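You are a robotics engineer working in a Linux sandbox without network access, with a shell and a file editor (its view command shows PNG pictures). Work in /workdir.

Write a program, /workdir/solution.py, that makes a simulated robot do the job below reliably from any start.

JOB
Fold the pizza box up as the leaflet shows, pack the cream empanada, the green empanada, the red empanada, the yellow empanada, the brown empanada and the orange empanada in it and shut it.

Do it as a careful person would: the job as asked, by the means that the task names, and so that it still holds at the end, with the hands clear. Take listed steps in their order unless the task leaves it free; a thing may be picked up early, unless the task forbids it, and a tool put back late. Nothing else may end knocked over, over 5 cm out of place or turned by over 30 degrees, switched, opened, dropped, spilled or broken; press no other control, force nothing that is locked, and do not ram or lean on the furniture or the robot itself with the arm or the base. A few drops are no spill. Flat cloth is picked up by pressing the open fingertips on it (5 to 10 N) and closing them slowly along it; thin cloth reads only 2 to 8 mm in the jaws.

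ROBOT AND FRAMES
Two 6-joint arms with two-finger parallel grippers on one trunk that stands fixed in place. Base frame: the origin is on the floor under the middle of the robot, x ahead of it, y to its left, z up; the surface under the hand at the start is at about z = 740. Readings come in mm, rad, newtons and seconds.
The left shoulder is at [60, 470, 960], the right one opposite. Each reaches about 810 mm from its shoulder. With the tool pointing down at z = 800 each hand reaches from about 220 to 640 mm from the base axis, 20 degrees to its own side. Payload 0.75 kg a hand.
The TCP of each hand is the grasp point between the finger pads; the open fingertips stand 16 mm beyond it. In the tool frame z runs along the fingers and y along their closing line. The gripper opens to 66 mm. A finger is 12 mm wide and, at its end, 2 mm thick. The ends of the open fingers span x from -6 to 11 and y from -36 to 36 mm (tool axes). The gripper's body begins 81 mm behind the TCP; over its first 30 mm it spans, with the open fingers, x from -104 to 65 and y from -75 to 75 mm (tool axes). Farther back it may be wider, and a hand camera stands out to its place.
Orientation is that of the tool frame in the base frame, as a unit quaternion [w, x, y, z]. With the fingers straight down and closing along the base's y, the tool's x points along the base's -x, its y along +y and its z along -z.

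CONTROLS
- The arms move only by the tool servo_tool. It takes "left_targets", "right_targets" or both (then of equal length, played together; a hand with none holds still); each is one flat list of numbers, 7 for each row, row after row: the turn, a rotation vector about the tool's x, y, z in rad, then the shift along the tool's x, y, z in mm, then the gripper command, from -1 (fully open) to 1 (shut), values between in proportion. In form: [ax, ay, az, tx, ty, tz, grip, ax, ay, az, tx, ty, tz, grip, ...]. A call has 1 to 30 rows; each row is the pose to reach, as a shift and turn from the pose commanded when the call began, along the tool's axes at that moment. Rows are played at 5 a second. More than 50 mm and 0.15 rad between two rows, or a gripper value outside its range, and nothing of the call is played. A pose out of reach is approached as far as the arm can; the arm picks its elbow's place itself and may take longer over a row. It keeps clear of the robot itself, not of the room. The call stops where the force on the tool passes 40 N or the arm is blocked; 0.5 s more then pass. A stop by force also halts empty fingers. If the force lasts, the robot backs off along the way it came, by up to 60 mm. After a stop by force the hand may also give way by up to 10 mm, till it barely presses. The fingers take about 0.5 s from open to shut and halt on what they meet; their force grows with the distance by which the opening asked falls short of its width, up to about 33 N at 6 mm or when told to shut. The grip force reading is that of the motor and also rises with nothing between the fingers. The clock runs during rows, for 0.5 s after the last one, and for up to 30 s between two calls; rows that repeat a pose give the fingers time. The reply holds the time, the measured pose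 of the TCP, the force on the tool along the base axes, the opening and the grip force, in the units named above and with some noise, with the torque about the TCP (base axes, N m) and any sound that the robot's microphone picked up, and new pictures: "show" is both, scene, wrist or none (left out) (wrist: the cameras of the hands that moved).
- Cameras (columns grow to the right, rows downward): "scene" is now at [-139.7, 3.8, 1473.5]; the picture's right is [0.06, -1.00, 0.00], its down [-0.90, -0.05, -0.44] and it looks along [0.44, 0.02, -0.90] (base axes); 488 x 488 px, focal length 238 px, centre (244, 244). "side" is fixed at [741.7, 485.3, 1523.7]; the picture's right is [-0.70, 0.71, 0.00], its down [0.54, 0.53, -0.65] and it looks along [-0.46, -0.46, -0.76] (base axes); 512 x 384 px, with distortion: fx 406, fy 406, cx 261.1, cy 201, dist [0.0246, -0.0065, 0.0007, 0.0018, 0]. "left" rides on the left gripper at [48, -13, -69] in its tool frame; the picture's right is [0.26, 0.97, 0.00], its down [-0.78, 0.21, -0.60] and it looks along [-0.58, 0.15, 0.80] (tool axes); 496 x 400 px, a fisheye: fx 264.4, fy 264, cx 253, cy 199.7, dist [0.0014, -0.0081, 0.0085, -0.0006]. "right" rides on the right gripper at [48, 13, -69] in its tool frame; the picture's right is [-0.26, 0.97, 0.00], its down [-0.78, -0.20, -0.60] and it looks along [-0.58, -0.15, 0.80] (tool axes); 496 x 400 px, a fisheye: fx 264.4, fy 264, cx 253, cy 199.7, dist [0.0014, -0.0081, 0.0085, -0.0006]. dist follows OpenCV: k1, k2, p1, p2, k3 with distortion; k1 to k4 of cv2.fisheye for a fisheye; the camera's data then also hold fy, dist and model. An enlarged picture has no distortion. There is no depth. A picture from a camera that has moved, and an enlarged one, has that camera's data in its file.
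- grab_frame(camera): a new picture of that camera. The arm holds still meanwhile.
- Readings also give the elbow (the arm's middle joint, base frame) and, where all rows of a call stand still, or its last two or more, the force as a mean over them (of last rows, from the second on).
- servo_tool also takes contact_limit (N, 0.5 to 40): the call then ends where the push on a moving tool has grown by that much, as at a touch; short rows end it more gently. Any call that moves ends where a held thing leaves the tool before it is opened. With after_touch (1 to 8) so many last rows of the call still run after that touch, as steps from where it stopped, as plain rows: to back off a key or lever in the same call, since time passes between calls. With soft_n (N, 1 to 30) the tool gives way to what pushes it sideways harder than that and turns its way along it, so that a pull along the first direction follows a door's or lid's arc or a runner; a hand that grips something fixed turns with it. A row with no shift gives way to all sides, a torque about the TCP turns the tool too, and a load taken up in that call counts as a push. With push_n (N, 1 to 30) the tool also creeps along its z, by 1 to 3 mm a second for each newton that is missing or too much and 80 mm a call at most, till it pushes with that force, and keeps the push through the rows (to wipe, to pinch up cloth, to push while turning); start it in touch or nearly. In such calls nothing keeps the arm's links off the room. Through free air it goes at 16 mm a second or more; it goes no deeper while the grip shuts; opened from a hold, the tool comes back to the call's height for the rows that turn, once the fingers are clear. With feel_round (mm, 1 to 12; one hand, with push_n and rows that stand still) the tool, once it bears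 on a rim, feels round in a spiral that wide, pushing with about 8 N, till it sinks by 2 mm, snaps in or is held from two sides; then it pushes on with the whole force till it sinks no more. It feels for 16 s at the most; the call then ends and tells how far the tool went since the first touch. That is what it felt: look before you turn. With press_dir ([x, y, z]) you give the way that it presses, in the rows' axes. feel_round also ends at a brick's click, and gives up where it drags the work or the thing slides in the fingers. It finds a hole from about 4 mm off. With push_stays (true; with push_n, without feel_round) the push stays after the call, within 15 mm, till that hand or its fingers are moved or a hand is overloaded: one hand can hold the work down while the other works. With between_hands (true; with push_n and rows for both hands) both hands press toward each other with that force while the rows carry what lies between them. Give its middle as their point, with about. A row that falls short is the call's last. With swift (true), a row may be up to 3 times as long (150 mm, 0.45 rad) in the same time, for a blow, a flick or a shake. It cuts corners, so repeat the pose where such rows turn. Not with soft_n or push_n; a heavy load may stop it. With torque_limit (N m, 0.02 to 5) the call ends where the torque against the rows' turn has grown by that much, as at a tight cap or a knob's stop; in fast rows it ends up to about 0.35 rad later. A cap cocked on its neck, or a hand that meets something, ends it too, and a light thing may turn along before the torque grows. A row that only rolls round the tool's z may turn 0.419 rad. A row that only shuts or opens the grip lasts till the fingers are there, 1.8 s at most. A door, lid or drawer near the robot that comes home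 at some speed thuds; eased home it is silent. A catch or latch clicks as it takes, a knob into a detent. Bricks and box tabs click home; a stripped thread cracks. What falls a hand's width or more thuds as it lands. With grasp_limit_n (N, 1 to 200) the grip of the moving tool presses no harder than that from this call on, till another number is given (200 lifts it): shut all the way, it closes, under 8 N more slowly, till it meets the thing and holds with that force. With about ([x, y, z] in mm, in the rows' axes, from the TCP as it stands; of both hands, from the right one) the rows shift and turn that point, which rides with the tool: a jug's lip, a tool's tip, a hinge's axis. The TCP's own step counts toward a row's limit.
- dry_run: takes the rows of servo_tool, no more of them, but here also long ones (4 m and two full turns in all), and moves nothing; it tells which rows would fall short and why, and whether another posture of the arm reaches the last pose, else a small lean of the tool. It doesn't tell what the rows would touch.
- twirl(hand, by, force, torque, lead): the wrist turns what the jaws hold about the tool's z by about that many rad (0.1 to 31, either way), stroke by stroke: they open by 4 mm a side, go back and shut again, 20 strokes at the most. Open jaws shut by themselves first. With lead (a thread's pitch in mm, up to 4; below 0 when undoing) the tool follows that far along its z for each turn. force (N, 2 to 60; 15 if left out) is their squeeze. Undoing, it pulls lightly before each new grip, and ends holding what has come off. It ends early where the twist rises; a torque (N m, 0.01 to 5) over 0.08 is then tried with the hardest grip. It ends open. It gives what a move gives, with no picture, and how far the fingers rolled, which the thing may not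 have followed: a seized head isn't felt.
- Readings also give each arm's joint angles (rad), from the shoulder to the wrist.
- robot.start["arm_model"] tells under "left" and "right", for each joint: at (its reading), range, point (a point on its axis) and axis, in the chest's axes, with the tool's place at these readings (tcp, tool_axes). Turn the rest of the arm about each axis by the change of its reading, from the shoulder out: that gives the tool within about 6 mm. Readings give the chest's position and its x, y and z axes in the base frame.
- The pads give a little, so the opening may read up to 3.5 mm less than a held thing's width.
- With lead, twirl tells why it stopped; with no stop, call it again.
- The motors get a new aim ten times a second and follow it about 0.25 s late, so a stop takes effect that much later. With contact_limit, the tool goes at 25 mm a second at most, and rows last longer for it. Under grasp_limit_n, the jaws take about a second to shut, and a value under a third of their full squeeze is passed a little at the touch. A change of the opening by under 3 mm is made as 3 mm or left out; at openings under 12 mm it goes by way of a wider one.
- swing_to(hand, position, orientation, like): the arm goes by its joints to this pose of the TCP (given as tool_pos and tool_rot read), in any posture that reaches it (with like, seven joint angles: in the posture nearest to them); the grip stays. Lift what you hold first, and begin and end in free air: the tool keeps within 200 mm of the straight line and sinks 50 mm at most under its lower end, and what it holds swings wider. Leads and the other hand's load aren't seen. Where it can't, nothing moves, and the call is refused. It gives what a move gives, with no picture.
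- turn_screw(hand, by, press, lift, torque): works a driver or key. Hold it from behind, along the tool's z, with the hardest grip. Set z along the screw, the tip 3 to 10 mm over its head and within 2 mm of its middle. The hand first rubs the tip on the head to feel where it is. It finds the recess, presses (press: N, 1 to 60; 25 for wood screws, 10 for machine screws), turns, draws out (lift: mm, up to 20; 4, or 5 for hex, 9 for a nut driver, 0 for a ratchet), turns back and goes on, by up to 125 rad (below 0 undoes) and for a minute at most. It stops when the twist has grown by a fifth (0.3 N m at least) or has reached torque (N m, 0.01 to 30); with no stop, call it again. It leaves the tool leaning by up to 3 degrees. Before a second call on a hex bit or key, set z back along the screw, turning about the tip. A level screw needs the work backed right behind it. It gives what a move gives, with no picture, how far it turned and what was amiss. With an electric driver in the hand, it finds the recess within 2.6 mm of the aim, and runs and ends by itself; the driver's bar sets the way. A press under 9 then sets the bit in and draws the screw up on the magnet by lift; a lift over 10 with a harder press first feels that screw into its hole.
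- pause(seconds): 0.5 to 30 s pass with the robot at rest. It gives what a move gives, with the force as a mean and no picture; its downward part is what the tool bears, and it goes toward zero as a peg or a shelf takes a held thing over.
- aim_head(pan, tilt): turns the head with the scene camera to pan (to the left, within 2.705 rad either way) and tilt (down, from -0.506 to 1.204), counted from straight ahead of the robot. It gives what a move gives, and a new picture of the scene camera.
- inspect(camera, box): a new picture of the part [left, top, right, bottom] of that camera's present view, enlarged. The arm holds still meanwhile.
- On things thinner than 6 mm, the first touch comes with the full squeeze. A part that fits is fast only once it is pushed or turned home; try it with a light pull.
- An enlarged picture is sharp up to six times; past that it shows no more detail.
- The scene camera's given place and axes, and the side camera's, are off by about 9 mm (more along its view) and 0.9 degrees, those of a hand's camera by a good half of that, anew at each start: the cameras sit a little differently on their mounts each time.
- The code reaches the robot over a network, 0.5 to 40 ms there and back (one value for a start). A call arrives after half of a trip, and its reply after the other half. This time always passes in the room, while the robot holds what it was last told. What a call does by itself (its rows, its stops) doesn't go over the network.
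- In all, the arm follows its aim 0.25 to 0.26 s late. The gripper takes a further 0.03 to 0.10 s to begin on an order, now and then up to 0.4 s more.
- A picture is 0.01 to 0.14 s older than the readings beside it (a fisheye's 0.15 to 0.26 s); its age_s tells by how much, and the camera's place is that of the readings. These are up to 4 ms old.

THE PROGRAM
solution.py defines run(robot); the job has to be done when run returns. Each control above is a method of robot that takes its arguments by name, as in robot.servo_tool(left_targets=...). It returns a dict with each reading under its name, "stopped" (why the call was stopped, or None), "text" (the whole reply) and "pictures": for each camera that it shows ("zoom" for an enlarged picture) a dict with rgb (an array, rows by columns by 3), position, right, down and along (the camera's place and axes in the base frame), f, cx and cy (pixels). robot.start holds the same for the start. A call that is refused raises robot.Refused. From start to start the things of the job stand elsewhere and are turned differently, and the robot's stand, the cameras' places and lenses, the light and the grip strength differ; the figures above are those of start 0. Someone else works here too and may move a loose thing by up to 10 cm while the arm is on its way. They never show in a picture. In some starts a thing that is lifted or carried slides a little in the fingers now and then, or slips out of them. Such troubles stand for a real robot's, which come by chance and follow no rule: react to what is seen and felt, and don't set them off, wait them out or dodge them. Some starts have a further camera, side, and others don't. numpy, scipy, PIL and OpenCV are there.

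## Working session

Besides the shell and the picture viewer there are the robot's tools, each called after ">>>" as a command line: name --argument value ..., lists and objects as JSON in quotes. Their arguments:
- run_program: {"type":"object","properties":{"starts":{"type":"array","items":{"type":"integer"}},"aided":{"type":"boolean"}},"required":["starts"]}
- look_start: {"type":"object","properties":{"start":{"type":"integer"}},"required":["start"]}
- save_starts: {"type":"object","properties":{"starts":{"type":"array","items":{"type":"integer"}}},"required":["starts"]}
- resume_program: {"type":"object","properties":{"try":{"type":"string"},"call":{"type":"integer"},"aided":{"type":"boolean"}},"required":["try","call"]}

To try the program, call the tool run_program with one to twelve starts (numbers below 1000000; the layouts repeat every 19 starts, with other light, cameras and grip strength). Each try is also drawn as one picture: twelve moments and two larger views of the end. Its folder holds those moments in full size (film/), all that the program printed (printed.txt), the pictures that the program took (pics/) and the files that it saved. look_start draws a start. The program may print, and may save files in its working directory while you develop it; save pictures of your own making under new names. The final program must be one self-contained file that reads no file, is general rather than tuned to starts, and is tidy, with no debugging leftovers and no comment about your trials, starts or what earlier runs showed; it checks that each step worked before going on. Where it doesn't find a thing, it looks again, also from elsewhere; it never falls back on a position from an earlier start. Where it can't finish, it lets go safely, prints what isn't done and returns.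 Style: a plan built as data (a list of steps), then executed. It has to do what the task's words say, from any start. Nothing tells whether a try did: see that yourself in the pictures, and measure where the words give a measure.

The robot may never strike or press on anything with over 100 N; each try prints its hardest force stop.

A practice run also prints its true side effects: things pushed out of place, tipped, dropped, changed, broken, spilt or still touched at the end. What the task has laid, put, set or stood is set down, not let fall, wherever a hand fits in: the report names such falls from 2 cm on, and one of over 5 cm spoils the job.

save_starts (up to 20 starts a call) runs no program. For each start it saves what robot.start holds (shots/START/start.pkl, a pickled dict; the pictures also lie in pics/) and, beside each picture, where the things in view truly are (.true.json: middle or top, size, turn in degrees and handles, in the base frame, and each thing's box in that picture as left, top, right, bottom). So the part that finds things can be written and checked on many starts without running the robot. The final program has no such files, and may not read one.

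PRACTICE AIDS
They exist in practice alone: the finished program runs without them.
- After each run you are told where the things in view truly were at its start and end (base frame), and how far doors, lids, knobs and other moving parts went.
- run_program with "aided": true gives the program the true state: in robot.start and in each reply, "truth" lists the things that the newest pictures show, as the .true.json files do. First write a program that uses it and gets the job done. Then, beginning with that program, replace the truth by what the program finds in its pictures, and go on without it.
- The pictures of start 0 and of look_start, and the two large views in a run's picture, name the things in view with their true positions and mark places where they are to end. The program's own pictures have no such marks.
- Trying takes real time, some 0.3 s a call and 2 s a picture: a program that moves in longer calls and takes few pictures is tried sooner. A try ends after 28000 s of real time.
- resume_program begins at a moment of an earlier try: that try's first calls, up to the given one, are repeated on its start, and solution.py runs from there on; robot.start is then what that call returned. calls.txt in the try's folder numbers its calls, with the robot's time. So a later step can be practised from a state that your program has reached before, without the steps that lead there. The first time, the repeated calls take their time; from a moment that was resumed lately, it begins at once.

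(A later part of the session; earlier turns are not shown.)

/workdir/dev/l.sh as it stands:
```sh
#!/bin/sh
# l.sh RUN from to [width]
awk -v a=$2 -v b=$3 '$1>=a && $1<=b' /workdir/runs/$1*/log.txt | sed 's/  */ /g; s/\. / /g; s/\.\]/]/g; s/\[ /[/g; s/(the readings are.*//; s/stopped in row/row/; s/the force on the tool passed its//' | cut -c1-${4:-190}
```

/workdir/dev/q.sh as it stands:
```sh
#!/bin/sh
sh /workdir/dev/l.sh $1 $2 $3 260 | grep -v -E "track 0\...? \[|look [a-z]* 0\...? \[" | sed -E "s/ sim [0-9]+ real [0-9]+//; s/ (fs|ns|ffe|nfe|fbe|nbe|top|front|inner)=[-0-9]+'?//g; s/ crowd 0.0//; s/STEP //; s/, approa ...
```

```bash
cd /workdir; cat src/e_lock.py
```

```text
# ---------------------------------------------------------------- rolling the front wall over

FORK = 25
AT_FRONT = [(-45, 135), (-10, 115)]
AT_LID = [(-60, -370), (70, -370)]


def on_panel(angles, name, v, z=-CARD):
    """Where a point of a panel's middle line gets to: how far out from the front crease and how high."""
    R, t = panel_frames(angles)[name]
    return (R @ vec(0, v, z) + t - FRONT)[1:]


class Helper:
    """The left hand at a place along the front wall. Its places are counted outward and upward from the wall's crease."""

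    def __init__(self, box, along=-10, least_lean=46, out=-14):
        self.box, self.arm, self.along = box, box.rig.left, along
        self.site, choices = box.site_for(self.arm).sub(FRONT), []
        for self.lean in range(least_lean, 60, 3):
            choices.append((min(self.arm.ease([self.pose(out, z, 0) for z in (25, 70)])[0], .15) - self.lean / 400, self.lean))
        _, self.lean = max(choices)
        way = self.pose(53, 140), self.pose(40, 90, lean=50), self.pose(4, 28, lean=50), self.pose(-14, 60), self.pose(40, 90)
        _, posture = self.arm.ease([a.blend(b, t) for a, b in zip(way, way[1:]) for t in (0, .25, .5, .75)])
        self.site = box.sight(self.arm, (along, 160), rx(-self.lean) @ DOWN, posture, 140).sub(FRONT)

    def pose(self, out, z, w=0, push=0, press=0, tipped=0, lean=0):
        Q, hinge, R = rx(tipped), BACK - FRONT, rx(-max(self.lean, lean, tipped and 36 + tipped / 2)) @ DOWN
        return self.site.pose(hinge + Q @ (vec(self.along, out, z) - hinge), R, w, 1, Q @ vec(0, -push, -press))

    def tip(self):
        return self.site.local(self.arm.now().tip(1))

    def hold_down(self):
        """The fingertips bear on the flat inner wall, just beyond its crease."""
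        self.arm.go(self.pose(63, 60), self.pose(63, 16), free=True)
        self.arm.bear(self.arm.touch(self.pose(63 + .6 * (63 - self.tip()[1]), 8, press=22)))

    def lift_wall(self):
        """Slides the lower fingertip up to the fold under the inner wall and carries that fold up."""
        def at_fold(angle, radius, push=0, lift=0):
            Q, R = rx(angle), rx(-min(self.lean, 42 + angle / 3)) @ DOWN
            return self.site.pose(Q @ (self.along, radius, -CARD), R, OPEN, 1, Q @ (0, -push, lift))
        self.arm.go(at_fold(0, 90).moved(Z * 110), at_fold(0, 115).moved(Z * 45), at_fold(0, 80).moved(Z * 14), free=True)
        self.site.origin[2] += self.arm.touch(at_fold(0, 70).moved(Z * 6)).p[2] - at_fold(0, 70).p[2]
        for way in ([at_fold(0, 68, 3, -3), at_fold(0, 54, 13, -2)],
                    [at_fold(angle, 54, 14, lift) for angle, lift in ((3, 4), (10, 7), (20, 7), (32, 5))]):
            if self.arm.go(*way, step=4.5) not in (None, 'out of reach'):
                raise Stuck('the hands press too hard at the front wall')
        self.arm.go(*(at_fold(angle, radius, push, 4) for angle, radius, push in ((45, 54, 10), (60, 53, 7), (78, 51, 5))), step=6)
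        self.arm.go(at_fold(65, 62), at_fold(50, 70), at_fold(40, 110), step=10, free=True)

    def steer(self, out, *to):
        """Shifts the hand till the wall stands just short of upright; any farther, and it wedges in between the sides."""
        for _ in range(4):
            self.arm.go(self.pose(out, *to), step=3, rows=2, jaw_step=5)
            off = self.box.glance(vec(0, 50, 20), 180)['front'] - 87
            if -4 < off < 4.5:
                break
            out += np.clip(.7 * off, -7, 7)
        return out

    def hold(self):
        """The upper fingertip bears on the inner wall, which keeps the front wall up and the floor down."""
        w, gap = FORK / cosd(self.lean), FORK * sind(self.lean) / cosd(self.lean)
        self.arm.go(self.pose(85, 70, OPEN), self.pose(72, 12, OPEN), free=True)
        self.arm.go(self.pose(42, 14, OPEN), self.pose(25, 34, OPEN, 2.5), self.pose(7, 40, OPEN, 5), step=5)
        out = self.steer(5, 40, OPEN, 5)
        self.arm.go(self.pose(out, 66 - gap, w, 4), jaw_step=5)
        borne_on = max(96, self.box.angles['inner'] + 14)
        for z, push, press in ((56, 3, 6), (48, 2, 10), (44, 1, 14), (42, 1, 18)):
            if self.box.angles['inner'] < borne_on:
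                out = self.steer(out, z - gap, w, push, press)

    def over_ridge(self):
        self.arm.go(self.pose(6, 20, 56), self.pose(30, 40, 56), self.pose(30, 75, 30), self.pose(-15, 62), free=True)
        self.arm.go(self.pose(-15, 46, 0, 1, 6), step=5)

    def press_ridge(self, force):
        return self.arm.bear(self.pose(-15, min(self.tip()[2], 52), 0, force / 8, force), 37)

    def back_up(self):
        """Keeps the box from sliding, the hand lying low under the flap's way."""
        self.arm.go(*(self.pose(*to, lean=50) for to in ((40, 90), (30, 30), (4, 28))), free=True)

    def leave(self):
        now = self.arm.now()
        self.arm.go(*(Pose(now.p + self.site.axes @ by, now.R, now.w) for by in ((0, 0, 3), (0, 4, 9), (0, 50, 35), (-20, 110, 120))), free=True)


class Anchor:
    """The right hand's fingertips hold the blank down, the hand leaning away from the front wall."""

    def __init__(self, box, at):
        self.arm, self.at = box.rig.right, at
        self.site = box.sight(self.arm, at, DOWN)

    def pose(self, z, press=0):
        return self.site.pose((*self.at, z), rx(27) @ DOWN, 6, -1, (0, 0, -press))

    def press(self, force=28):
        self.arm.go(self.pose(80), self.pose(20), free=True)
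        self.arm.bear(self.arm.touch(self.pose(8, force)))

    def lift(self):
        self.arm.go(self.pose(0), self.pose(12), step=3)
        self.arm.go(self.pose(100), free=True)


class Roll:
    """The right hand rolls the front wall over the ears and squeezes it till its tabs click into the floor."""

    def __init__(self, box):
        self.rig, self.arm = box.rig, box.rig.right
        self.site = box.sight(self.arm, (60, -20), DOWN, high=130).sub(FRONT)

    def pose(self, out, z, w, press=0, pull=0, lean=0, jaw=None):
        return self.site.pose((64, out, z), rx(lean) @ ry(8) @ DOWN, w, -1, (0, pull, -press), jaw=jaw)

    def tip(self):
        return self.site.local(self.arm.now().tip(-1))

    def straddle(self, angles):
        """Comes down with one finger behind the front wall, while the other turns the inner wall down."""
        out, z = on_panel(angles, 'inner', 197)
        self.arm.go(self.pose(out, 90, 50), self.pose(out, z + 8, 50), step=15, free=True)
        self.arm.go(self.pose(out, z, 48, 8), step=4)
        for press in (10, 12, 15, 18, 22, 26, 26):
            z = min(self.tip()[2], 58) - 5
            if z > 19:
                out = -np.sqrt(39 ** 2 - (54 - z) ** 2)
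                self.arm.go(self.pose(out, z, 6 - out + max(z - 40, 0), press, press / 8), rows=3)
        if self.tip()[2] > 36:
            raise Stuck('the inner wall does not go down')

    def pinch(self):
        """Holds the two walls together low down and lightly, since a hard squeeze would keep the ridge from flattening."""
        self.arm.go(*(self.pose(3 - max(jaw, 10), 15, max(jaw, 10), 7, jaw=jaw) for jaw in (21, 16, 12, 7)), rows=3)
        self.rig.call('pause', seconds=1.5)
        if not 7.5 < self.arm.now().w < 18:
            raise Stuck('the fingers have missed the front wall')

    def draw_down(self):
        """Squeezes at the foot of the inner wall and rolls the pinch inward, which draws that wall down."""
        out = self.tip()[1]
        for lean, hard in ((6, False), (6, True), (24, True), (24, False), (6, False)):
            w = 10 + 36 * sind(lean) / cosd(lean)
            if self.rig.clicks < 2 or not hard and lean < 10:
                self.arm.go(self.pose(out, 13 - lean / 6, w, 5, lean=lean, jaw=0 if hard else w), rows=4)

    def ease(self, w):
        _, out, z = self.site.local(self.arm.now().tip())
        self.arm.go(self.pose(out - w / 2 - 1, z, w), rows=4)

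    def let_go(self):
        self.ease(16)
        self.ease(34)
        self.arm.go(self.pose(self.tip()[1], 70, 34), self.pose(-70, 130, OPEN), free=True)


def tip_forward(box):
    """The left hand holds the inner wall down while the right one swings the tray up by a side."""
    box.sight(box.rig.right, (0, -60), DOWN)
    helper = Helper(box, 0, 25, 63)
    helper.hold_down()
    handle = Handle(box, SIDES, vec(0, 161, 0), -X, 48)
    box.doubts.update(inner=(0, 50))
    handle.take()
    handle.swing(0, 48, 4)
    box.rig.call('pause', seconds=2)
    handle.swing(48, 26, 2)
    helper.leave()
    handle.swing(26, 0)
    handle.let_go(0)
    box.search()


def crease_inner(box):
    """A crease that is too stiff for one hand is started with both."""
    try:
        fold(box, 'inner', 8, tries=2)
    except Stuck:
        tip_forward(box)
        fold(box, 'inner', 8, tries=2)


def raise_front(box):
    if box.angles['front'] < 17:
        anchor = Anchor(box, (0, 10))
        anchor.press(24)
        helper = Helper(box, 0)
        box.doubts.update({'front': (0, 70), 'inner': (50, 90), 'far front ear': (50, 100), 'near front ear': (50, 100)})
        helper.lift_wall()
        helper.leave()
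        anchor.lift()
        box.sight(box.rig.right, (0, 60), DOWN)
    if box.angles['front'] < 17:
        raise Stuck('the front wall does not stay up')


def roll_over(box):
    rig = box.rig
    if box.angles['front'] < 80:
        rig.clicks, anchor = 0, Anchor(box, (-50, 0))
        anchor.press(22)
        helper = Helper(box, -55)
        box.angles.update({'front': 86, 'top': np.clip(box.angles['top'], 4, 40), 'far front ear': 90, 'near front ear': 90})
        box.doubts = {'front': (20, 104), 'inner': (55, 135)}
        helper.hold()
        anchor.lift()
    else:
        helper = Helper(box, -55)
    roll = Roll(box)
    box.doubts.update(front=(0, 96), top=(0, 90), inner=(50, 120))
    if box.angles['front'] < 76:
        raise Stuck('the front wall has fallen back')
    roll.straddle(box.angles)
    roll.pinch()
    helper.over_ridge()
    for force in (31, 33, 35, 35):
        if rig.clicks < 2:
            if not helper.press_ridge(force):
                helper.press_ridge(force - 5)
            roll.draw_down()
    roll.let_go()
    helper.leave()
    box.angles.update({name: 90 for name in PANELS if name in ('top', 'inner') or 'front' in name or 'side' in name})
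    box.doubts = {'front': (40, 92)}
    box.sight(rig.right, (0, 0), DOWN)
    if box.angles['front'] < 80 or not rig.clicks:
        box.doubts.update({'far side': (70, 90), 'near side': (70, 90), 'front': (0, 92), 'top': (0, 90), 'inner': (50, 120)})
        raise Stuck('the front wall has not locked')
    rig.left.park()


# ---------------------------------------------------------------- the back wall and the lid

def tip_tray(box):
    """Starts the back crease: the right hand holds the back wall down, the left swings the tray up and back."""
    anchor, helper, start = Anchor(box, (-10, -140)), Helper(box), max(box.angles['back'], 0)
    anchor.press()
    box.doubts.update(back=(0, 40))
    helper.arm.go(helper.pose(60, 70, 40, tipped=start), helper.pose(25, 30, 40, tipped=start), free=True)
    helper.arm.go(helper.pose(2, 30, 40, 8, tipped=start), step=5)
    tipped = [helper.pose(0, 30, 40, 9, tipped=angle) for angle in np.arange(start, 67 + start, 6)]
    while len(tipped) > 6 and helper.arm.ease(tipped)[0] < .08:
        tipped.pop()
    helper.arm.go(*tipped[1:], *tipped[-1:] * 8, *tipped[:4:-1], helper.pose(0, 30, 40, 3, tipped=24), step=10)
    anchor.lift()
    helper.arm.go(*(helper.pose(0, 30, 40, tipped=angle) for angle in (16, 8, 0)), helper.pose(40, 35, 40), step=6, free=True)
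    helper.leave()
    box.sight(box.rig.right, (0, -200), DOWN)
    if box.angles['back'] < 8:
        raise Stuck('the back crease has not given')


class Pinch:
    """The right hand takes a wing or the flap of the raised lid by its faces."""

    def __init__(self, box, name):
        self.box, self.arm, self.name, side = box, box.rig.right, name, np.sign(PANELS[name][1][0])
        self.edge, self.depth = (vec(137 * side, -310, -CARD / 2), -24 * side * X) if side else (vec(0, -398, -CARD / 2), 26 * Y)
        self.site, choices = box.site_for(self.arm), []
        for skew, flip in itertools.product((30, 22, 38, 14), (0, 180 * side)):
            self.attitude = rz(skew * side) @ rx(90) @ DOWN @ rz(flip)
            poses = [self.pose(0, 60, 55), *(self.pose(angle, CARD) for angle in range(40, 121, 20))]
            ease, posture = self.arm.ease(poses)
            blocked = not all(pose.clears_platform() for pose in poses)
            choices.append((min(ease, .25) - (skew - 30) ** 2 / 1600 + .1 * poses[3].R[2, 0] - .3 * blocked, self.attitude, posture))
        ease, self.attitude, self.posture = max(choices, key=first)
        self.ease = ease  # DEV
        if ease < -.4:
            raise Stuck(f'the {name} is out of reach')

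    def sight(self):
        self.box.doubt('back', 6, 6)
        if self.box.angles['lid'] > 1:
            self.box.doubt('lid', self.box.angles['lid'] + 2, 2)
        upright = self.pose(80, OPEN)
        R = turn(np.cross(upright.R[:, 2], -Z), np.degrees(np.arccos(-upright.R[2, 2])) / 2) @ upright.R
        self.site = self.box.sight(self.arm, (self.edge[0], -340), R, self.posture, 200)
        return self.box.angles[self.name]

    def pose(self, angle, w, off=0, back=None, press=0):
        """Over a low flap the hand is kept steeper than the card, so that it clears the table."""
        angles = {**self.box.angles, 'back': back or self.box.angles['back']}
        (R, t), (Q, _) = (panel_frames({**angles, self.name: fold})[self.name] for fold in (angle, max(angle, 38)))
        at = R @ self.edge + t + Q @ (self.depth - off * self.attitude[:, 2] + Z * max(38 - angle, 0) / 3)
        return self.site.pose(at, Q @ self.attitude, w, force=-press * Z, jaw=0 if w == CARD else w)

    def take(self):
        angle = self.box.angles[self.name]
        w = 60 if angle < 30 else 38
        self.arm.go(self.pose(angle, w, 55).moved(Z * 50), self.pose(angle, w, 55), free=True)
        self.arm.go(self.pose(angle, w), step=14, free=True)
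        self.arm.go(*[self.pose(max(angle, 38), CARD)] * 2, rows=4)
        if self.arm.now().w < .8:
            raise Stuck(f'the fingers have missed the {self.name}')

    def let_go(self, angle, back=None):
        self.arm.go(self.pose(angle, 26, 0, back), self.pose(angle, 26, 70, back), rows=3, free=True)

    def bend(self, end):
        self.take()
        self.log = 'w%.1f g%.0f' % (self.arm.now().w, self.arm.grip())  # DEV
        self.arm.go(*(self.pose(angle, CARD) for angle in np.linspace(max(self.box.angles[self.name], 38), end, 9)))
        self.log += ' to %.0f w%.1f g%.0f F%s' % (end, self.arm.now().w, self.arm.grip(), np.round(self.arm.force()))  # DEV
        self.arm.go(*(self.pose(angle, CARD) for angle in np.linspace(end, end / 2, 5)), turn_step=8)
        self.let_go(end / 2)

    def swing_lid(self):
        """Swings the lid up about the back crease and lays it down again."""
        angle = max(self.box.angles[self.name], 38)
        self.take()
        backs = (*np.linspace(self.box.angles['back'], 80, 10), *[80] * 8, *np.linspace(70, 30, 5))
        self.arm.go(*(self.pose(min(angle, 124 - back), CARD, 0, back, max(back - 50, 0) / 8) for back in backs), step=14)
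        self.let_go(angle, 30)


def bend(box, name, wanted, end):
    pinch = Pinch(box, name)
    angle = pinch.sight()
    for more in (0, 10, 20):
        if angle > wanted:
            return
        box.doubts[name] = (0, 90)
        pinch.bend(end + more)
        angle = pinch.sight()
        log(name, pinch.log, '=> %.0f' % angle, brief())  # DEV
    if angle <= wanted:
        raise Stuck(f'the {name} does not stay bent')


def raise_back(box):
    """A back wall that has sprung back too far is swung up by the lid, while the left hand keeps the box from sliding."""
    if box.angles['back'] < 17:
        arrange(box, [Need([*AT_LID, (0, -490)], AT_FRONT)])
        helper, pinch = Helper(box), Pinch(box, 'flap')
        pinch.sight()
        helper.back_up()
        box.doubts.update(back=(0, 60), lid=(0, 24), flap=(0, 40))
        pinch.swing_lid()
        helper.leave()
        box.search()
        box.doubts = {}
    if box.angles['back'] < 10:
        raise Stuck('the back wall does not stay up')


class Lid:
    """The right hand brings the lid over and holds it by its rear edge; the left one guides the flap in and presses it home."""

    # back wall, lid, how far along the lid the fingertip bears, the hand's lean, the opening
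    RISE = ((30, 0, 175, 59), (55, 0, 165, 62), (78, 10, 145, 58), (88, 26, 118, 50, 15), (90, 45, 85, 35, 45))
    LOWER = ((90, 45, 50, 28, OPEN), (90, 60, 44, 30, OPEN), (90, 63, 48, 34, 58))

    def __init__(self, box):
        self.box, self.arm, self.helper, self.gap = box, box.rig.right, Helper(box, least_lean=31), 22
        self.site = box.sight(self.arm, (0, -60), rx(20) @ DOWN, high=max(170, box.rig.overhead - TABLE - 40))

    def pose(self, back, lid, along, lean, w=0, off=0, press=0):
        out, z = on_panel({'back': back, 'lid': lid}, 'lid', -155 - along, -CARD - off)
        return self.site.pose(FRONT + (0, out, max(z, 19)), rx(lean) @ DOWN, w, 1, -press * Z)

    def bring_over(self):
        """A lid whose crease has given before is pushed close to that crease, so that the back wall stands up first."""
        arm, back, lid = self.arm, self.box.angles['back'], self.box.angles['lid']
        low = min(back + lid - 4, 16)
        beside, below, rise = (low, 0, 290, 53, 0, 30), (low, 0, 178, 57, 0, 34), self.RISE
        if lid > 20:
            beside, below, rise = (back, lid, 25, 40, 0, 60), (back, lid, 16, 40, 0, 14), ((72, 45, 16, 40), (90, 45, 18, 35, 0, 0, 4))
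        self.helper.back_up()
        above = self.pose(*beside)
        arm.go(above.moved(Z * (arm.goal.p - above.p)), above, self.pose(*below), turn_step=7, free=True)
        arm.go(*(self.pose(*to) for to in rise), step=14)
        arm.go(*(self.pose(*to) for to in self.LOWER), step=5)
        self.measure(self.gap)

    def measure(self, expected):
        """Finds by how many degrees the lid gapes."""
        box = self.box
        box.angles.update(back=89, lid=91 - expected)
        box.doubts = {'back': (68, 92), 'lid': (44, 100), 'flap': (20, 110)}
        box.glance(vec(0, 0, 40), 200)
        self.gap, self.helper.site = 180 - box.angles['back'] - box.angles['lid'], box.site_for(self.helper.arm).sub(FRONT)

    def hold_at(self, gap):
        for _ in range(4):
            if abs(self.gap - gap) > 2:
                by = np.clip(self.gap - gap, -12, 12)
                self.arm.go(self.arm.goal.moved(-Z * .85 * by), rows=3, step=2)
                self.measure(self.gap - by)
            if self.arm.force()[2] > 20:
                break
        return abs(self.gap - gap) < 5

    def bear_down(self, force):
        hold = self.arm.goal
        self.arm.bear(Pose((*hold.p[:2], self.arm.now().p[2]), hold.R, hold.w, self.pose(*self.LOWER[-1], press=force).load), rounds=2)

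    def flap_edge(self):
        return on_panel(self.box.angles, 'flap', -398)

    def tuck(self):
        """The side of the left finger takes the flap's edge in over the ridge, and the edge slides down it as down a shoehorn."""
        helper = self.helper
        if not self.hold_at(20):
            raise Stuck('the lid does not come down')
        out, z = self.flap_edge()
        helper.arm.go(helper.pose(55, helper.tip()[2], lean=45), helper.pose(55, z), helper.pose(out + 8, z - 3), free=True)
        helper.arm.go(helper.pose(out - 10, z - 20, 0, 1), helper.pose(-17, 62, 0, 2), step=4)
        self.measure(self.gap - 3)
        helper.arm.go(helper.pose(-16, 46, 0, 1.5), step=4)
        for force in (20, 26, 31):
            self.bear_down(force)
            self.measure(12)
            if self.gap < 12:
                break
        for _ in range(2):
            if not helper.arm.go(helper.pose(-14, 56, 0, 1.5), helper.pose(0, 60), helper.pose(40, 62), step=4, free=True):
                break
        self.measure(2)
        return self.gap < 2 or (self.gap < 11 and self.flap_edge()[0] < 5)

    def press_home(self):
        helper = self.helper
        helper.arm.go(helper.pose(20, 100), helper.pose(-30, 90), free=True)
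        helper.arm.go(helper.pose(-30, 51), helper.pose(-30, 49, press=8), step=5)
        helper.arm.go(helper.pose(-30, 60), step=3)

    def leave(self):
        hold = self.arm.now()
        self.arm.go(*(hold.moved(self.site.axes @ by) for by in ((0, -8, 10), (0, -20, 50))), step=3)
        self.arm.go(hold.moved(self.site.axes @ (0, -120, 150)), free=True)
        self.helper.leave()


def is_shut(box):
    view = box.head.zoom(box.site.origin, 200)
    return (box.angles['back'] + box.angles['lid'] > 177
            and all(spot(view, colour, box.site.world(slot), 20)[0] < .33 for colour, slot in SLOTS.items()))


def shut(box):
    if is_shut(box):
        return
    lid = Lid(box)
    try:
        lid.bring_over()
        if any(lid.tuck() for _ in range(3)):
            lid.press_home()
        lid.leave()
        lid.measure(0)
        if not is_shut(box):
            raise Stuck('the lid does not stay shut')
    except Stuck:
        box.angles.update(back=54, lid=54)
        box.doubts = {'back': (30, 92), 'lid': (30, 96), 'flap': (20, 100)}
        raise
```

```bash
cd /workdir; sed -n 60,300p src/c_box.py
```

```text
            return None
        self.site = Site(vec(*sketch.c[:2], TABLE + CARD), rz(bearing(sketch.B[:, 0])))
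        return sketch

    def search(self):
        """Takes the hands out of the way and looks for the box all over the table."""
        for arm in self.rig.arms:
            arm.park()
        place = self.site.world(MIDDLE)
        sketch = self.table and self.track()
        for radius, turned in ((520, 60), (420, 60), (640, 120)):
            if not sketch:
                view = self.head.zoom(place, radius)
                best = max((self.fit(view, place - rz(yaw) @ MIDDLE, rz(yaw), place, (90, 130, .1, .05, .05, 5), 6000)
                            for yaw in range(-turned, turned + 1, 12)), key=lambda fit: (fit.c[0] > PLATFORM_X, fit.merit()))
                self.site = Site(best.c, best.B)
                sketch = self.track() if self.table else self.track(spread=(8, 8, 12, .7, .7, 2))
        if not sketch:
            raise Stuck('the box is not to be seen')
        self.measure(sketch, keep_doubts=True)
        return sketch

    def look(self, arm, spread=(5, 5, 3, 1.3, 1.3, 1), least=.42):
        """Learns from this hand's camera how far its reading is off; returns the sketch that fits, if one does."""
        view, tip, (error, doubt) = arm.view(), arm.now().tip(), arm.likely_error()
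        tilt, spread = expr(error[3:]), np.hypot(spread, np.r_[doubt[:3], np.degrees(doubt[3:])])
        sketch = self.fit(view, tip + tilt @ (self.site.origin + error[:3] - tip), tilt @ self.site.axes, tip, spread, int(200 * spread.max()))
        if sketch.match() < least:
            return None
        arm.note_error(np.r_[tip - self.site.world((tip - sketch.c) @ sketch.B), logr(sketch.B @ self.site.axes.T)])
        return sketch

    def best_angles(self, *sketches):
        """The angles of the doubtful creases that fit these pictures best, found crease by crease with a few rivals kept."""
        rivals, names = [(0, {})], [name for name in PANELS if name in self.doubts]
        for i, name in enumerate(names):
            tried, peaks = np.arange(self.doubts[name][0], self.doubts[name][1] + 1, 2), []
            for _, found in rivals:
                merits = vec(*(sum(Sketch(k.view, k.c, k.B, {**k.angles, **found, name: angle}, names[i + 1:]).merit() for k in sketches)
                               for angle in tried))
                for angle, merit in zip(tried, merits):
                    near = np.abs(tried - angle) < 7
                    if merit == merits[near].max():
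                        peaks.append((merit, {**found, name: np.average(tried[near], weights=np.exp(merits[near] - merit))}))
            rivals = [peak for peak in sorted(peaks, key=first)[-3:] if peak[0] > max(map(first, peaks)) - 6]
        return rivals[-1][1]

    def measure(self, *sketches, keep_doubts=False):
        self.angles.update(self.best_angles(*sketches))
        self.doubts = self.doubts if keep_doubts else {}
        self.rig.overhead = TABLE + max(150, self.outline()[:, 2].max() + 75)

    def glance(self, at, radius):
        """Measures the doubtful creases with the scene camera alone, while the hands stay at their work."""
        sketch = self.track(at, radius)
        if not sketch:
            raise Stuck('the box is not where it was')
        self.measure(sketch, keep_doubts=True)
        return self.angles

    def doubt(self, name, down, up):
        self.doubts[name] = (self.angles[name] - down, self.angles[name] + up)

    def outline(self):
        return folded_pieces(panel_frames(self.angles))[0][::4]

    def sight(self, arm, at, R, posture=None, high=170):
        """Finds the box from above a place on it, with the tool turned as it will work there; returns that hand's site."""
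        for back, higher in ((50, 0), (60, 10), (100, 40)):
            place = vec(*at, high + higher) + R[:, 0] * (1, 1, 0) * back
            arm.travel(self.site_for(arm).pose(place, R, OPEN), posture)
            far = self.track(vec(0, np.clip(at[1], -240, 30), 0), 240)
            near = self.look(arm, (8, 8, 4, 1.5, 1.5, 1.5), .42 if far else .54)
            if near:
                self.measure(*filter(None, (far, near)))
                return self.site_for(arm)
            if not far:
                break
        raise Stuck('the box is not where it was')


def survey(box):
    """Finds the flat blank, sets the scene camera right by it and by the right hand's view of it, and maps the table."""
    arm, sketch = box.rig.right, box.search()
    box.rig.left.find_mount()
    ray = sketch.c - sketch.view.p
    box.site.origin = sketch.c + ray * (TABLE + CARD - sketch.c[2]) / ray[2]
    box.head.correct(sketch, box.site)
    box.sight(arm, MIDDLE[:2], DOWN)
    shift = arm.error[:3] * (1, 1, 0)
    box.site.origin, box.head.shift = box.site.origin + shift, box.head.shift + shift
    arm.causes[6:9] -= shift
    arm.park()
    box.table = Table(box.head.whole(), box.site.origin)


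# ---------------------------------------------------------------- sliding the box to where a step has room and reach

# Places on the blank: to which the right hand must get, where the left one works, into which the work shoves the card,
# and under which there must be table. stretch is what each mm of the left arm's stretching counts, and nearest is how
# close to its shoulder the right hand can work.
Need = collections.namedtuple('Need', 'right left clear firm stretch nearest', defaults=[(), (), (), .08, 240])


def placed(places, points):
    """Where these points of the blank lie for each of its places (x, y, turn)."""
    (x, y, yaw), (u, v) = places.T[..., None], np.array(points, float).T[:2]
    return np.stack([x + u * cosd(yaw) - v * sind(yaw), y + u * sind(yaw) + v * cosd(yaw)], -1)


def strain(box, places, need, spare=0):
    """How badly each place suits the hands, in mm of room or reach that are lacking."""
    tips = placed(places, need.right)
    reach = norm(tips - box.rig.right.points[0][:2])
    lacks = [16 - box.table.room(tips, True), 226 - tips[..., 0], reach - 565, need.nearest - reach]
    lacks += [-box.table.room(placed(places, need.clear), True)] if need.clear else []
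    lacks += [4 - box.table.room(placed(places, need.firm))] if need.firm else []
    total = sum(np.maximum(lack.max(1) + spare, 0) for lack in lacks)
    if need.left:
        tips = placed(places, need.left)
        reach = norm(placed(places, need.left + vec(0, 160)) - box.rig.left.points[0][:2]).max(1)
        lacks = [spare - box.table.room(tips, True).min(1), (reach - 500) * need.stretch, (reach - 545) / 6, np.abs(places[:, 2]) - 12 + spare / 2,
                 PLATFORM_X + spare - placed(places, need.left + vec(-78, 120))[..., 0].min(1)]
        total += np.maximum(lacks, 0).sum(0)
    return total


def crowding(box, places, spare=0):
    """How far, in each place, the box would run into other things or the robot's platform, or hang over the table's edge."""
    outline = box.outline()
    rim = placed(places, outline)
    lacks = [3 - box.table.room(rim, True), (PLATFORM_X + 5 - rim[..., 0]) - 999 * (outline[:, 2] < 15),
             50 - box.table.room(placed(places, [(0, 0), (0, -200)]))]
    return sum(np.maximum(lack.max(1) + spare, 0) for lack in lacks)


def detour(box, to):
    """The place by way of which the box gets to another one with the least scraping."""
    here, yaw = box.site.origin[:2], bearing(box.site.axes[:, 0])

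    def scraping(via):
        places = np.c_[np.r_[np.linspace(here, via, 10), np.linspace(via, to, 10)], [yaw] * 20]
        return norm(np.diff(places, axis=0)) @ (1 + (crowding(box, places[1:], 16) / 10) ** 2)
    return min((here + to) / 2 + grid(*[np.linspace(-.7, .7, 9)] * 2, 0)[..., :2].reshape(-1, 2) * norm(to - here), key=scraping)


def drag(box, to, press=14):
    """Presses on the card and slides it, unturned, till its origin is at this place."""
    arm = box.rig.right
    shoulder = arm.points[0][:2]

    def awkward(at):
        ends = box.site.world(at)[:2] + [(0, 0), to - box.site.origin[:2]]
        return np.abs(norm(ends - shoulder) - 390).max() + 3 * max(290 - ends[:, 0].min(), 0)
    start = min((vec(u, v, 0) for u in (0, -35, 35) for v in (-50, 0, 30)), key=awkward)
    site = box.sight(arm, start[:2], DOWN)
    middle, end = (start + box.site.local(vec(*at, TABLE + CARD)) for at in (detour(box, to), to))
    arm.go(site.pose(start + Z * 20, DOWN, 10), free=True)
    down = Z * site.local(arm.touch(site.pose(start + Z * 8, DOWN, 10)).tip())[2]
    arm.go(*(site.pose(at + down, DOWN, 10, force=(unit(b - a + Z / 99) * .36 - Z) * press) for a, b in ((start, middle), (middle, end)) for at in (a, b)),
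           site.pose(end + down, DOWN, 10), site.pose(end + Z * 20, DOWN, 10), step=12)
    arm.go(site.pose(end + Z * 150, DOWN, 10), free=True)
    box.site = box.site.sub(end - start)
    if not box.track():
        box.search()


class Handle:
    """The right hand pinches a standing side wall, to turn the whole box about an axis as far as the end angle."""

    def __init__(self, box, walls, pivot, axis, end):
        self.box, self.arm, self.site, self.pivot, self.axis, choices = box, box.rig.right, box.site, pivot, axis, []
        for self.wall, self.roll in itertools.product(walls, (90, -90)):
            poses = [self.pose(20, CARD, by) for by in np.linspace(0, end, 7)]
            ease, posture = self.arm.ease(poses)
            choices.append((ease - (not poses[0].clears_platform()), self.wall, self.roll, posture))
        _, self.wall, self.roll, posture = max(choices, key=first)
        _, (x, _), way, _ = PANELS[self.wall]
        self.site = box.sight(self.arm, (x - 20 * cosd(way), -30), rz(way + self.roll) @ DOWN, posture)

    def pose(self, up, w, by=0, push=0):
        (_, (x, _), way, _), angle, Q = PANELS[self.wall], self.box.angles[self.wall], turn(self.axis, by)
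        at = vec(x, -30, 0) + rz(way) @ ry(-angle) @ X * up
        return self.site.pose(self.pivot + Q @ (at - self.pivot), Q @ rz(way) @ ry(87 - angle) @ rz(self.roll) @ DOWN, w,
                              force=Q @ Y * push, jaw=0 if w == CARD else w)

    def take(self):
        self.arm.go(self.pose(70, 36), self.pose(22, 30), free=True)
        self.arm.go(self.pose(22, CARD), rows=4)

    def swing(self, start, end, push=0):
        self.arm.go(*(self.pose(22, CARD, by, push) for by in np.linspace(start, end, 7)), turn_step=3)

    def let_go(self, by):
        self.arm.go(*(self.pose(up, 30, by) for up in (22, 70)), rows=3, free=True)
        self.arm.go(Pose(self.box.site.world((0, 0, 170)), self.arm.goal.R, OPEN), free=True)


def swivel(box, wall, yaw):
    by = yaw - bearing(box.site.axes[:, 0])
    handle = Handle(box, [wall], 0 * Z, Z, by)
    handle.take()
    handle.swing(0, by)
    handle.let_go(by)
    box.site = box.site.sub((0, 0, 0), by)
    if not box.track():
        box.search()


def arrange(box, needs):
    """Brings the box to where the first of these needs is met, and as many as may be of those that follow."""
    walls = [name for name in SIDES if box.angles[name] > 55]
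    spots = grid(np.arange(260, 580, 8), np.arange(-540, -30, 8), 0).reshape(-1, 3)
    for _ in range(7):
        here = vec(*box.site.origin[:2], bearing(box.site.axes[:, 0]))
        places = np.concatenate([spots + Z * yaw for yaw in (here[2], *(range(-24, 25, 4) if walls else ()))])
        way = norm((places - here)[:, :2]) / 120 + (places[:, 2] != here[2]) + np.abs(places[:, 2]) / 20
        later = sum(np.minimum(strain(box, places, need, 4), 30) * .05 * .7 ** i for i, need in enumerate(needs[1:4]))
        lack = sum(weight * (strain(box, places, needs[0], spare) + crowding(box, places, spare)) for spare, weight in ((0, .7), (8, .2)))
        goal = places[(lack + way + later).argmin()]
        both = np.array([here, goal])
        now, then = strain(box, both, needs[0]) + crowding(box, both)
        if now < then + 3 or (norm(goal - here) < 9 and goal[2] == here[2]):
            return
        if abs(goal[2] - here[2]) > 3:
            def trouble(wall):
                need = Need([(PANELS[wall][1][0] * 1.45, -30)])
                return norm((spots - here)[:, :2]) / 4 + sum(strain(box, spots + Z * yaw, need) + crowding(box, spots + Z * yaw)
                                                             for yaw in np.linspace(here[2], goal[2], 3))
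            wall = min(walls, key=lambda name: trouble(name).min())
            goal[:2] = spots[trouble(wall).argmin(), :2]
            if norm((goal - here)[:2]) < 16:
                swivel(box, wall, goal[2])
                continue
        drag(box, goal[:2])
        if norm(box.site.origin[:2] - here[:2]) < 4:
            return
```

```bash
cd /workdir; sh dev/l.sh 161_start165 876 1077 200 | sed -E "s/ (fs|ns|ffe|nfe|top|front|inner)=[-0-9]+'?//g"; echo; sh dev/l.sh 161_start160 798 900 200| sed -E "s/ (fs|ns|ffe|nfe|top|front|inner)=[-0-9]+'?//g"
```

```text
876 look right 0.65 [6 0.9 -1 ] [-1.9 1 -1 ]
876 measure nbe 96/94 ns 88/89
876 near back ear land 22-12 19-12 22-12 9+12 11+12 => 96
876 STEP bend the back wall up sim 1317 real 2363 [336 -216 -7 t0] fbe=87 nbe=94
879 track 0.70 [335 -219] -8 err [-1.4 -3.3] -0.8
881 look right 0.66 [5.3 2.3 -0.7] [-2.2 -0.5 -1.4]
887 track 0.68 [338 -215] 3 err [-1.5 -3 ] -0.4
890 track 0.66 [338 -215] 2 err [-1.6 -3.2] -0.5
892 look right 0.69 [3.2 1.2 -2.9] [-1.5 -1.6 -1.3]
899 track 0.70 [338 -261] 2 err [-1.6 -3.6] -0.7
901 track 0.66 [338 -260] 2 err [-1.6 -3.3] -0.9
903 look right 0.67 [4 0.9 -3.5] [-1.5 -1.4 -1.3]
910 track 0.71 [339 -260] 2 err [-2.1 -3.5] -0.8
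910 arranged [338.9 -260.5 2.2] strain 33.6 crowd 0.0
913 track 0.68 [339 -260] 2 err [-2.2 -3.3] -0.9
915 look right 0.65 [3.8 1.5 -1.2] [-1.5 -0.4 -1.3]
918 track 0.68 [339 -260] 2 err [-2.3 -3.4] -1.0
920 look left 0.63 [-5.5 -2.1 -8.4] [1.1 -4.7 -2.8]
940 track 0.71 [340 -271] 1 err [-2.3 -3.7] -0.6
942 look right 0.68 [6 0.6 -1.8] [-1 -0.2 -0.2]
942 measure back 6/7
942 TROUBLE the back crease has not given
942 STEP bend the back wall up 1 sim 1412 real 2508 [342 -267 2 t0] back=7 fbe=86 nbe=93
947 track 0.69 [340 -271] 2 err [-2.1 -3.8] -0.2
950 track 0.68 [340 -271] 2 err [-2.3 -3.5] -0.4
952 look right 0.65 [3.9 0.8 -3.6] [-1.8 -1.2 -1.5]
959 track 0.67 [335 -263] 2 err [-1.9 -3.6] -0.1
961 track 0.67 [335 -262] 2 err [-2.1 -3.3] -0.3
963 look right 0.67 [4.4 1.6 -3 ] [-1.8 -1.2 -1.5]
970 track 0.68 [341 -259] 2 err [-1.4 -4 ] -0.4
972 track 0.68 [340 -259] 1 err [-1.7 -3.5] -0.6
974 look right 0.68 [4.6 1.7 -2.8] [-1.8 -1.1 -1.5]
982 track 0.67 [337 -267] 2 err [-1.5 -3.2] -0.4
984 track 0.66 [337 -267] 1 err [-1.6 -3.3] -0.6
986 look right 0.67 [4.3 1.9 -3.3] [-1.8 -1.3 -1.5]
993 track 0.68 [340 -260] 2 err [-1.8 -4.2] -0.3
995 track 0.68 [340 -260] 1 err [-2.1 -3.6] -0.6
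997 look right 0.69 [4.2 1.6 -3.1] [-1.8 -1.2 -1.4]
1004 track 0.66 [339 -267] 1 err [-1.5 -3.6] 0.0
1006 track 0.66 [338 -266] 1 err [-1.6 -3.4] -0.3
1008 look right 0.65 [4.1 1.6 -3 ] [-1.8 -1.4 -1.5]
1015 track 0.67 [338 -262] 1 err [-1.5 -3.2] 0.2
1017 track 0.67 [338 -262] 1 err [-1.7 -2.9] -0.0
1019 look right 0.68 [4.6 2.3 -3 ] [-1.9 -1.2 -1.5]
1026 track 0.67 [339 -261] 1 err [-1.3 -3.1] 0.2
1026 arranged [338.7 -261.1 1.2] strain 39.7 crowd 0.0
1029 track 0.65 [339 -261] 1 err [-1.4 -2.6] 0.1
1031 look right 0.62 [1.6 1.6 -0.9] [-1.4 -1.1 -1.6]
1034 track 0.65 [339 -261] 1 err [-1.4 -2.7] -0.0
1036 look left 0.62 [-5.9 -0.7 -11.1] [0.7 -5 -2.9]
1054 track 0.69 [339 -270] 1 err [-2.1 -3.5] -1.2
1056 look right 0.66 [6.8 -0 -1.9] [-0.9 -0.2 -0.1]
1056 measure back 8/9
1056 STEP raise the back wall sim 1558 real 2723 [341 -266 2 t0] back=9 fbe=86 nbe=93
1056 arranged [338.9 -269.5 0.8] strain 2.8 crowd 0.0
1058 track 0.66 [339 -269] 1 err [-2.2 -3.4] -0.8
1060 look left 0.63 [-6.8 -0.5 -11.1] [0.7 -5.2 -3 ]
1063 track 0.71 [339 -269] 1 err [-1.9 -3.4] -0.7
1065 look right 0.59 [-1.5 3.8 -0.3] [-0.6 0.6 -1.4]
1065 measure back 8/9
1077 track 0.66 [338 -271] 1 err [-1.6 -3.8] -0.9
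1077 measure back 16/16 lid 14/14 flap 36/15 BAD
1077 STEP bend the far wing up sim 1597 real 2791 [340 -267 2 t0] flap=15 back=16 lid=14 fbe=87 nbe=93

798 look right 0.58 [-1.3 5 1.5] [-1.9 -2.7 1.6]
798 measure nbe 94/93 ns 89/89
798 near back ear land 21-12 17-12 21-12 7+12 9+12 => 94
798 STEP bend the back wall up sim 1181 real 2148 [353 -252 -1 t0] fbe=85 nbe=93
801 track 0.71 [356 -256] -3 err [2.8 -3.9] -1.7
803 look right 0.64 [-3 9.9 -2.4] [-1.8 -2.7 1.5]
809 track 0.72 [358 -254] 3 err [2 -3.3] -1.8
809 arranged [358 -254.3 3.2] strain 22.4 crowd 0.0
812 track 0.71 [358 -255] 3 err [2.1 -3.6] -1.8
814 look right 0.65 [1.5 2.1 0.6] [-1.1 -2.5 1.4]
817 track 0.69 [358 -255] 3 err [1.7 -3.6] -1.7
819 look left 0.63 [-5.1 5.2 -4.5] [0.6 -3.1 -4.8]
840 track 0.71 [359 -266] 2 err [2.4 -3.8] -1.8
842 look right 0.57 [2.1 -0.7 0.2] [-1.2 -1.8 1.4]
842 measure back 6/7
842 TROUBLE the back crease has not given
842 STEP bend the back wall up 1 sim 1249 real 2248 [357 -262 4 t0] back=7 fbe=84 nbe=92
847 track 0.70 [360 -265] 2 err [2.5 -2.9] -1.7
850 track 0.66 [359 -265] 2 err [2.3 -3.3] -1.9
852 look right 0.66 [-0 6 -1.4] [-0.7 -2.6 1.2]
859 track 0.67 [358 -246] 3 err [2.7 -3.4] -1.0
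859 arranged [357.7 -246.4 3 ] strain 20.7 crowd 0.0
862 track 0.69 [358 -246] 3 err [2.7 -2.9] -1.1
864 look right 0.65 [-0.4 2.5 0.6] [-1 -3 1.4]
867 track 0.67 [357 -246] 3 err [2.4 -2.8] -1.2
869 look left 0.62 [-6.2 6.3 -5.7] [-0.1 -3.5 -4.9]
888 track 0.73 [360 -255] 2 err [2.5 -3.8] -1.5
890 look right 0.58 [2.3 -1.3 0.8] [-1.1 -2.1 1.6]
890 measure back 14/14
890 STEP raise the back wall sim 1317 real 2354 [357 -251 4 t0] back=14 fbe=84 nbe=92
890 arranged [359.5 -254.8 2.5] strain 2.3 crowd 0.0
892 track 0.68 [360 -254] 3 err [2.5 -3.1] -1.3
894 look left 0.61 [-5.4 5.8 -7.3] [0.3 -3.7 -4.9]
897 track 0.74 [360 -254] 3 err [2.6 -3.4] -1.1
899 look right 0.65 [0.9 -3.5 1 ] [-1.8 -0.8 1.3]
899 measure back 12/14
```

```bash
cd /workdir; sh dev/l.sh 161_start166 555 680 200
```

```text
555 look right 0.53 [4 -2.6 2.7] [1.6 3.4 -1.1]
555 measure inner 78/78
555 inner flatten to 135 d23 w15/16 g0 F 7,16 7,15 4,25 6,25 7,22 => 78 [341 -363 7 t0] fs=82 ns=81 inner=78 ffe=70 nfe=73 fbe=66' nbe=74'
555 STEP raise the front wall sim 821 real 1523 [341 -363 7 t0] fs=82 ns=81 inner=78 ffe=70 nfe=73 fbe=66 nbe=74
558 track 0.68 [332 -362] 7 err [-8.6 1.1] 0.1
560 look right 0.62 [2.7 -0.1 2 ] [2.9 2.5 -1.4]
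568 track 0.71 [334 -291] 7 err [-7.7 1.7] -0.5
568 arranged [334.3 -291.3 7.5] strain 0.9 crowd 0.0
570 track 0.63 [334 -291] 7 err [-8 1.8] -0.6
572 look right 0.63 [4.2 -1.8 2 ] [2.3 3 -1.7]
583 track 0.65 [338 -289] 7 err [-8.1 2.7] 0.5
585 look left 0.56 [7.7 1.7 -9.8] [0.1 -0.2 -1.2]
590 ! row 3 (right hand):  limit at 40 N 
590 TROUBLE the hands press too hard at the front wall
592 STEP raise the front wall 1 sim 870 real 1603 [350 -306 7 t0] fs=82 ns=81 inner=79 ffe=70 nfe=73 fbe=66 nbe=74
599 track 0.75 [342 -304] 7 err [-7.9 1.6] -0.4
599 measure front 3/0 inner 75/? ffe 69/70 nfe 71/73
599 arranged [342.1 -304.4 6.6] strain 2.2 crowd 0.0
602 track 0.65 [342 -304] 7 err [-7.9 1.6] -0.4
604 look right 0.63 [5 -1.9 -1 ] [2.2 2.8 -2 ]
604 measure front 8/0 BAD inner 72/79 ffe 69/70 nfe 71/73
614 track 0.65 [344 -303] 7 err [-8.4 2.5] -0.3
616 look left 0.57 [8.5 2.6 -6.2] [-0.1 0.1 -1.4]
626 ! row 3 (right hand):  limit at 41 N 
629 track 0.63 [347 -314] 6 err [-8.2 1.5] -0.0
631 look right 0.64 [5.7 -2.7 0 ] [1.8 3.3 -1.7]
631 measure front 2/0 inner 75/79 ffe 69/70 nfe 71/73
631 TROUBLE the front wall does not stay up
631 STEP raise the front wall 2 sim 922 real 1697 [355 -316 6 t0] fs=82 ns=81 inner=79 ffe=70 nfe=73 fbe=66 nbe=74
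636 track 0.71 [347 -314] 6 err [-8.1 1.9] 0.0
636 arranged [346.9 -314.1 6 ] strain 3.2 crowd 0.0
639 track 0.65 [347 -314] 6 err [-8.3 1.8] 0.0
641 look right 0.61 [5 -1.6 0.9] [2.5 2.9 -1.8]
651 track 0.66 [350 -313] 6 err [-8.5 1.7] 0.1
653 look left 0.57 [7.3 2.4 -6.1] [-0.5 -0.1 -1.2]
666 track 0.62 [354 -318] 5 err [-8.2 1.3] -0.7
668 look right 0.63 [4.3 -4.3 0.2] [2.1 2.9 -1.7]
668 measure front 29/32 inner 85/79 ffe 66/70 nfe 71/73
668 STEP roll the front wall over sim 973 real 1781 [362 -319 6 t0] fs=77 ns=78 front=32 inner=79 ffe=70 nfe=73 fbe=66 nbe=74
670 track 0.64 [354 -317] 5 err [-8 1.6] -0.8
672 look right 0.61 [2.4 -2.5 1.9] [2.7 2.5 -1.4]
680 track 0.70 [348 -269] 6 err [-8 1.8] -0.2
680 arranged [348 -269.2 5.8] strain 2.4 crowd 0.0
```

```bash
cd /workdir; grep -h TROUBLE runs/15[0-9]_*/log.txt runs/16[01]_*/log.txt | cut -d' ' -f3- | sed -E 's/(cream|green|red|yellow|brown|orange)/X/' | sort | uniq -c | sort -rn; ls -d runs/15[0-9]_* runs/16[01]_* | wc -l; sh dev/q.sh 161_start157 955 1000 200;  sh dev/q.sh 161_start164 1015 1050 200; sh dev/q.sh 161_start166 994 1030 200; sh dev/q.sh 161_start166 1101 1135 200; sh dev/q.sh 161_start156 896 945 200
```

```text
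     14 the X empanada is not where it was
      7 the front wall does not stay up
      6 the front wall has fallen back
      5 the X empanada has slipped
      4 the sheet is not to be seen
      4 the fingers have missed the near wing
      4 the back crease has not given
      4 the X empanada is out of reach
      3 the near side does not stay up
      3 the front wall has not locked
      3 the box is not where it was
      3 the X empanada is not to be seen
      2 the hands press too hard at the front wall
      1 the sheet still lies on the blank
      1 it found no way there; nothing moved
      1 an empanada has slipped
56
955 pack the yellow empanada [347 -62 3] fw=103 nw=92 flap=54 back=17 lid=-2
956 find yellow 24 0.69 [522 198 750] 220 true-[8 1 4] yaw 220 tilt 0
962 near yellow left 0.00 [498 186 750] 225 true-[-53 33 4] yaw 206 tilt 0 lean 0 [51 42 0]
962 TROUBLE the yellow empanada is not where it was
963 pack the yellow empanada 1 [347 -62 3] fw=103 nw=92 flap=54 back=17 lid=-2
968 find yellow 24 0.00 [498 178 750] 220 true-[-53 41 4] yaw 206 tilt 0
969 find yellow 130 0.67 [438 218 750] 205 true-[7 1 4] yaw 206 tilt 0
975 near yellow left 0.60 [436 220 750] 210 true-[9 -1 4] yaw 206 tilt 0 lean 0 [51 42 0]
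981 grasp [434.3 222 746.5] w33.9 g5.1
987 set [51.6 42.4 5.5] w33.9 g4.7 [1.4 -0.6 1.7]
992 find yellow 24 0.56 [387.4 -20 750 ] 270 true-[6.6 1 3 ] yaw 272 tilt 0
993 pack the brown empanada [347 -62 3] fw=103 nw=92 flap=54 back=17 lid=-2
994 find brown 24 0.73 [484 80 750] 215 true-[6 0 4] yaw 218 tilt 0
1000 near brown left 0.57 [484 82 750] 220 true-[6 -2 4] yaw 218 tilt 0 lean 0 [0 42 0]
1015 pack the yellow empanada [326 -145 8] fw=103 nw=103 flap=51 back=16 lid=-2
1016 find yellow 24 0.66 [472 110 750] 355 true-[-1 1 4] yaw 357 tilt 0
1022 near yellow left 0.00 [498 106 750] 355 true-[15 -80 4] yaw 336 tilt 0 lean 20 [51 42 0]
1022 TROUBLE the yellow empanada is not where it was
1023 pack the yellow empanada 1 [326 -145 8] fw=103 nw=103 flap=51 back=16 lid=-2
1028 find yellow 24 0.00 [496 134 750] 210 true-[-10 53 4] yaw 346 tilt 0
1029 find yellow 130 0.69 [512 26 750] 335 true-[1 0 4] yaw 336 tilt 0
1035 near yellow left 0.68 [508 26 750] 335 true-[5 0 4] yaw 336 tilt 0 lean 20 [51 42 0]
1042 grasp [506.3 28.4 746.2] w34.1 g4.4
1048 set [51.9 43.5 5 ] w34.1 g4.6 [-2.7 5.9 2.9]
994 pack the green empanada [326 -224 3] fw=93 nw=94 flap=54 back=15 lid=-3
995 find green 24 0.76 [413 135 750] 195 true-[7 -3 4] yaw 192 tilt 0
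1001 near green right 0.45 [429 143 750] 190 true-[-9 -11 4] yaw 192 tilt 0 lean 42 [-51 -49 0]
1004 near green right 0.54 [417 137 750] 195 true-[3 -5 4] yaw 192 tilt 0 lean 42 [-51 -49 0]
1007 near green right 0.43 [431 145 750] 195 true-[-11 -13 4] yaw 192 tilt 0 lean 42 [-51 -49 0]
1012 ! right hand out of reach: row 2 (row 2: joint 2 at its end ; short by 4.0 mm and 0.0 rad)
1014 grasp [422.6 144.4 750.3] w34.1 g3.2
1020 set [-49.2 -47.1 6.9] w33.0 g4.2 [-2.2 -0.4 3.4]
1025 find green 24 0.55 [267.9 -288 750 ] 265 true-[5.1 -5 3 ] yaw 255 tilt 0
1026 pack the red empanada [326 -224 3] fw=93 nw=94 flap=54 back=15 lid=-3
1027 find red 24 0.75 [343 29 750] 195 true-[7 -2 4] yaw 195 tilt 0
1101 pack the orange empanada [326 -224 3] fw=93 nw=94 flap=54 back=15 lid=-3
1102 find orange 24 0.69 [461 -15 750] 195 true-[7 -1 4] yaw 194 tilt 0
1108 near orange right 0.02 [435 11 750] 175 true-[-32 11 4] yaw 181 tilt 0 lean 10 [-51 42 0]
1108 TROUBLE the orange empanada is not where it was
1109 pack the orange empanada 1 [326 -224 3] fw=93 nw=94 flap=54 back=15 lid=-3
1114 find orange 24 0.04 [437 9 750] 145 true-[-34 13 4] yaw 181 tilt 0
1115 find orange 130 0.68 [395 25 750] 180 true-[8 -3 4] yaw 181 tilt 0
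1121 near orange right 0.56 [395 25 750] 180 true-[8 -3 4] yaw 181 tilt 0 lean 10 [-51 42 0]
1126 grasp [393.4 21.1 748.1] w34.1 g3.6
1132 set [-51.1 40.7 3.8] w34.1 g3.5 [0.4 0.1 1.1]
896 pack the red empanada [372 -31 6] fw=95 nw=89 flap=61 back=12 lid=-3
897 find red 24 0.75 [502 182 750] 260 true-[3 5 4] yaw 262 tilt 0
903 near red left 0.62 [498 182 750] 265 true-[7 5 4] yaw 262 tilt 0 lean 20 [0 -49 0]
909 grasp [503.2 178.3 755.3] w30.8 g3.7
910 ! row 4 (left hand): the held thing left the tool
910 TROUBLE the red empanada has slipped
911 pack the red empanada 1 [372 -31 6] fw=95 nw=89 flap=61 back=12 lid=-3
915 find red 24 0.75 [508 181.5 750 ] 260 true-[3 5.5 4 ] yaw 263 tilt 0
921 near red left 0.61 [504 181.5 750 ] 265 true-[7 5.5 4 ] yaw 263 tilt 0 lean 20 [0 -49 0]
927 grasp [503.8 183.6 746.5] w34.2 g3.7
934 set [-0.4 -46.9 4.4] w34.2 g4.3 [-4.9 7.1 5.4]
939 find red 24 0.68 [378.9 -83.5 750 ] 100 true-[-1.9 5.5 3 ] yaw 99 tilt 0
940 pack the yellow empanada [370 -34 7] fw=95 nw=89 flap=61 back=12 lid=-3
941 find yellow 24 0.70 [510 280 750] 270 true-[4 5 4] yaw 272 tilt 0
```

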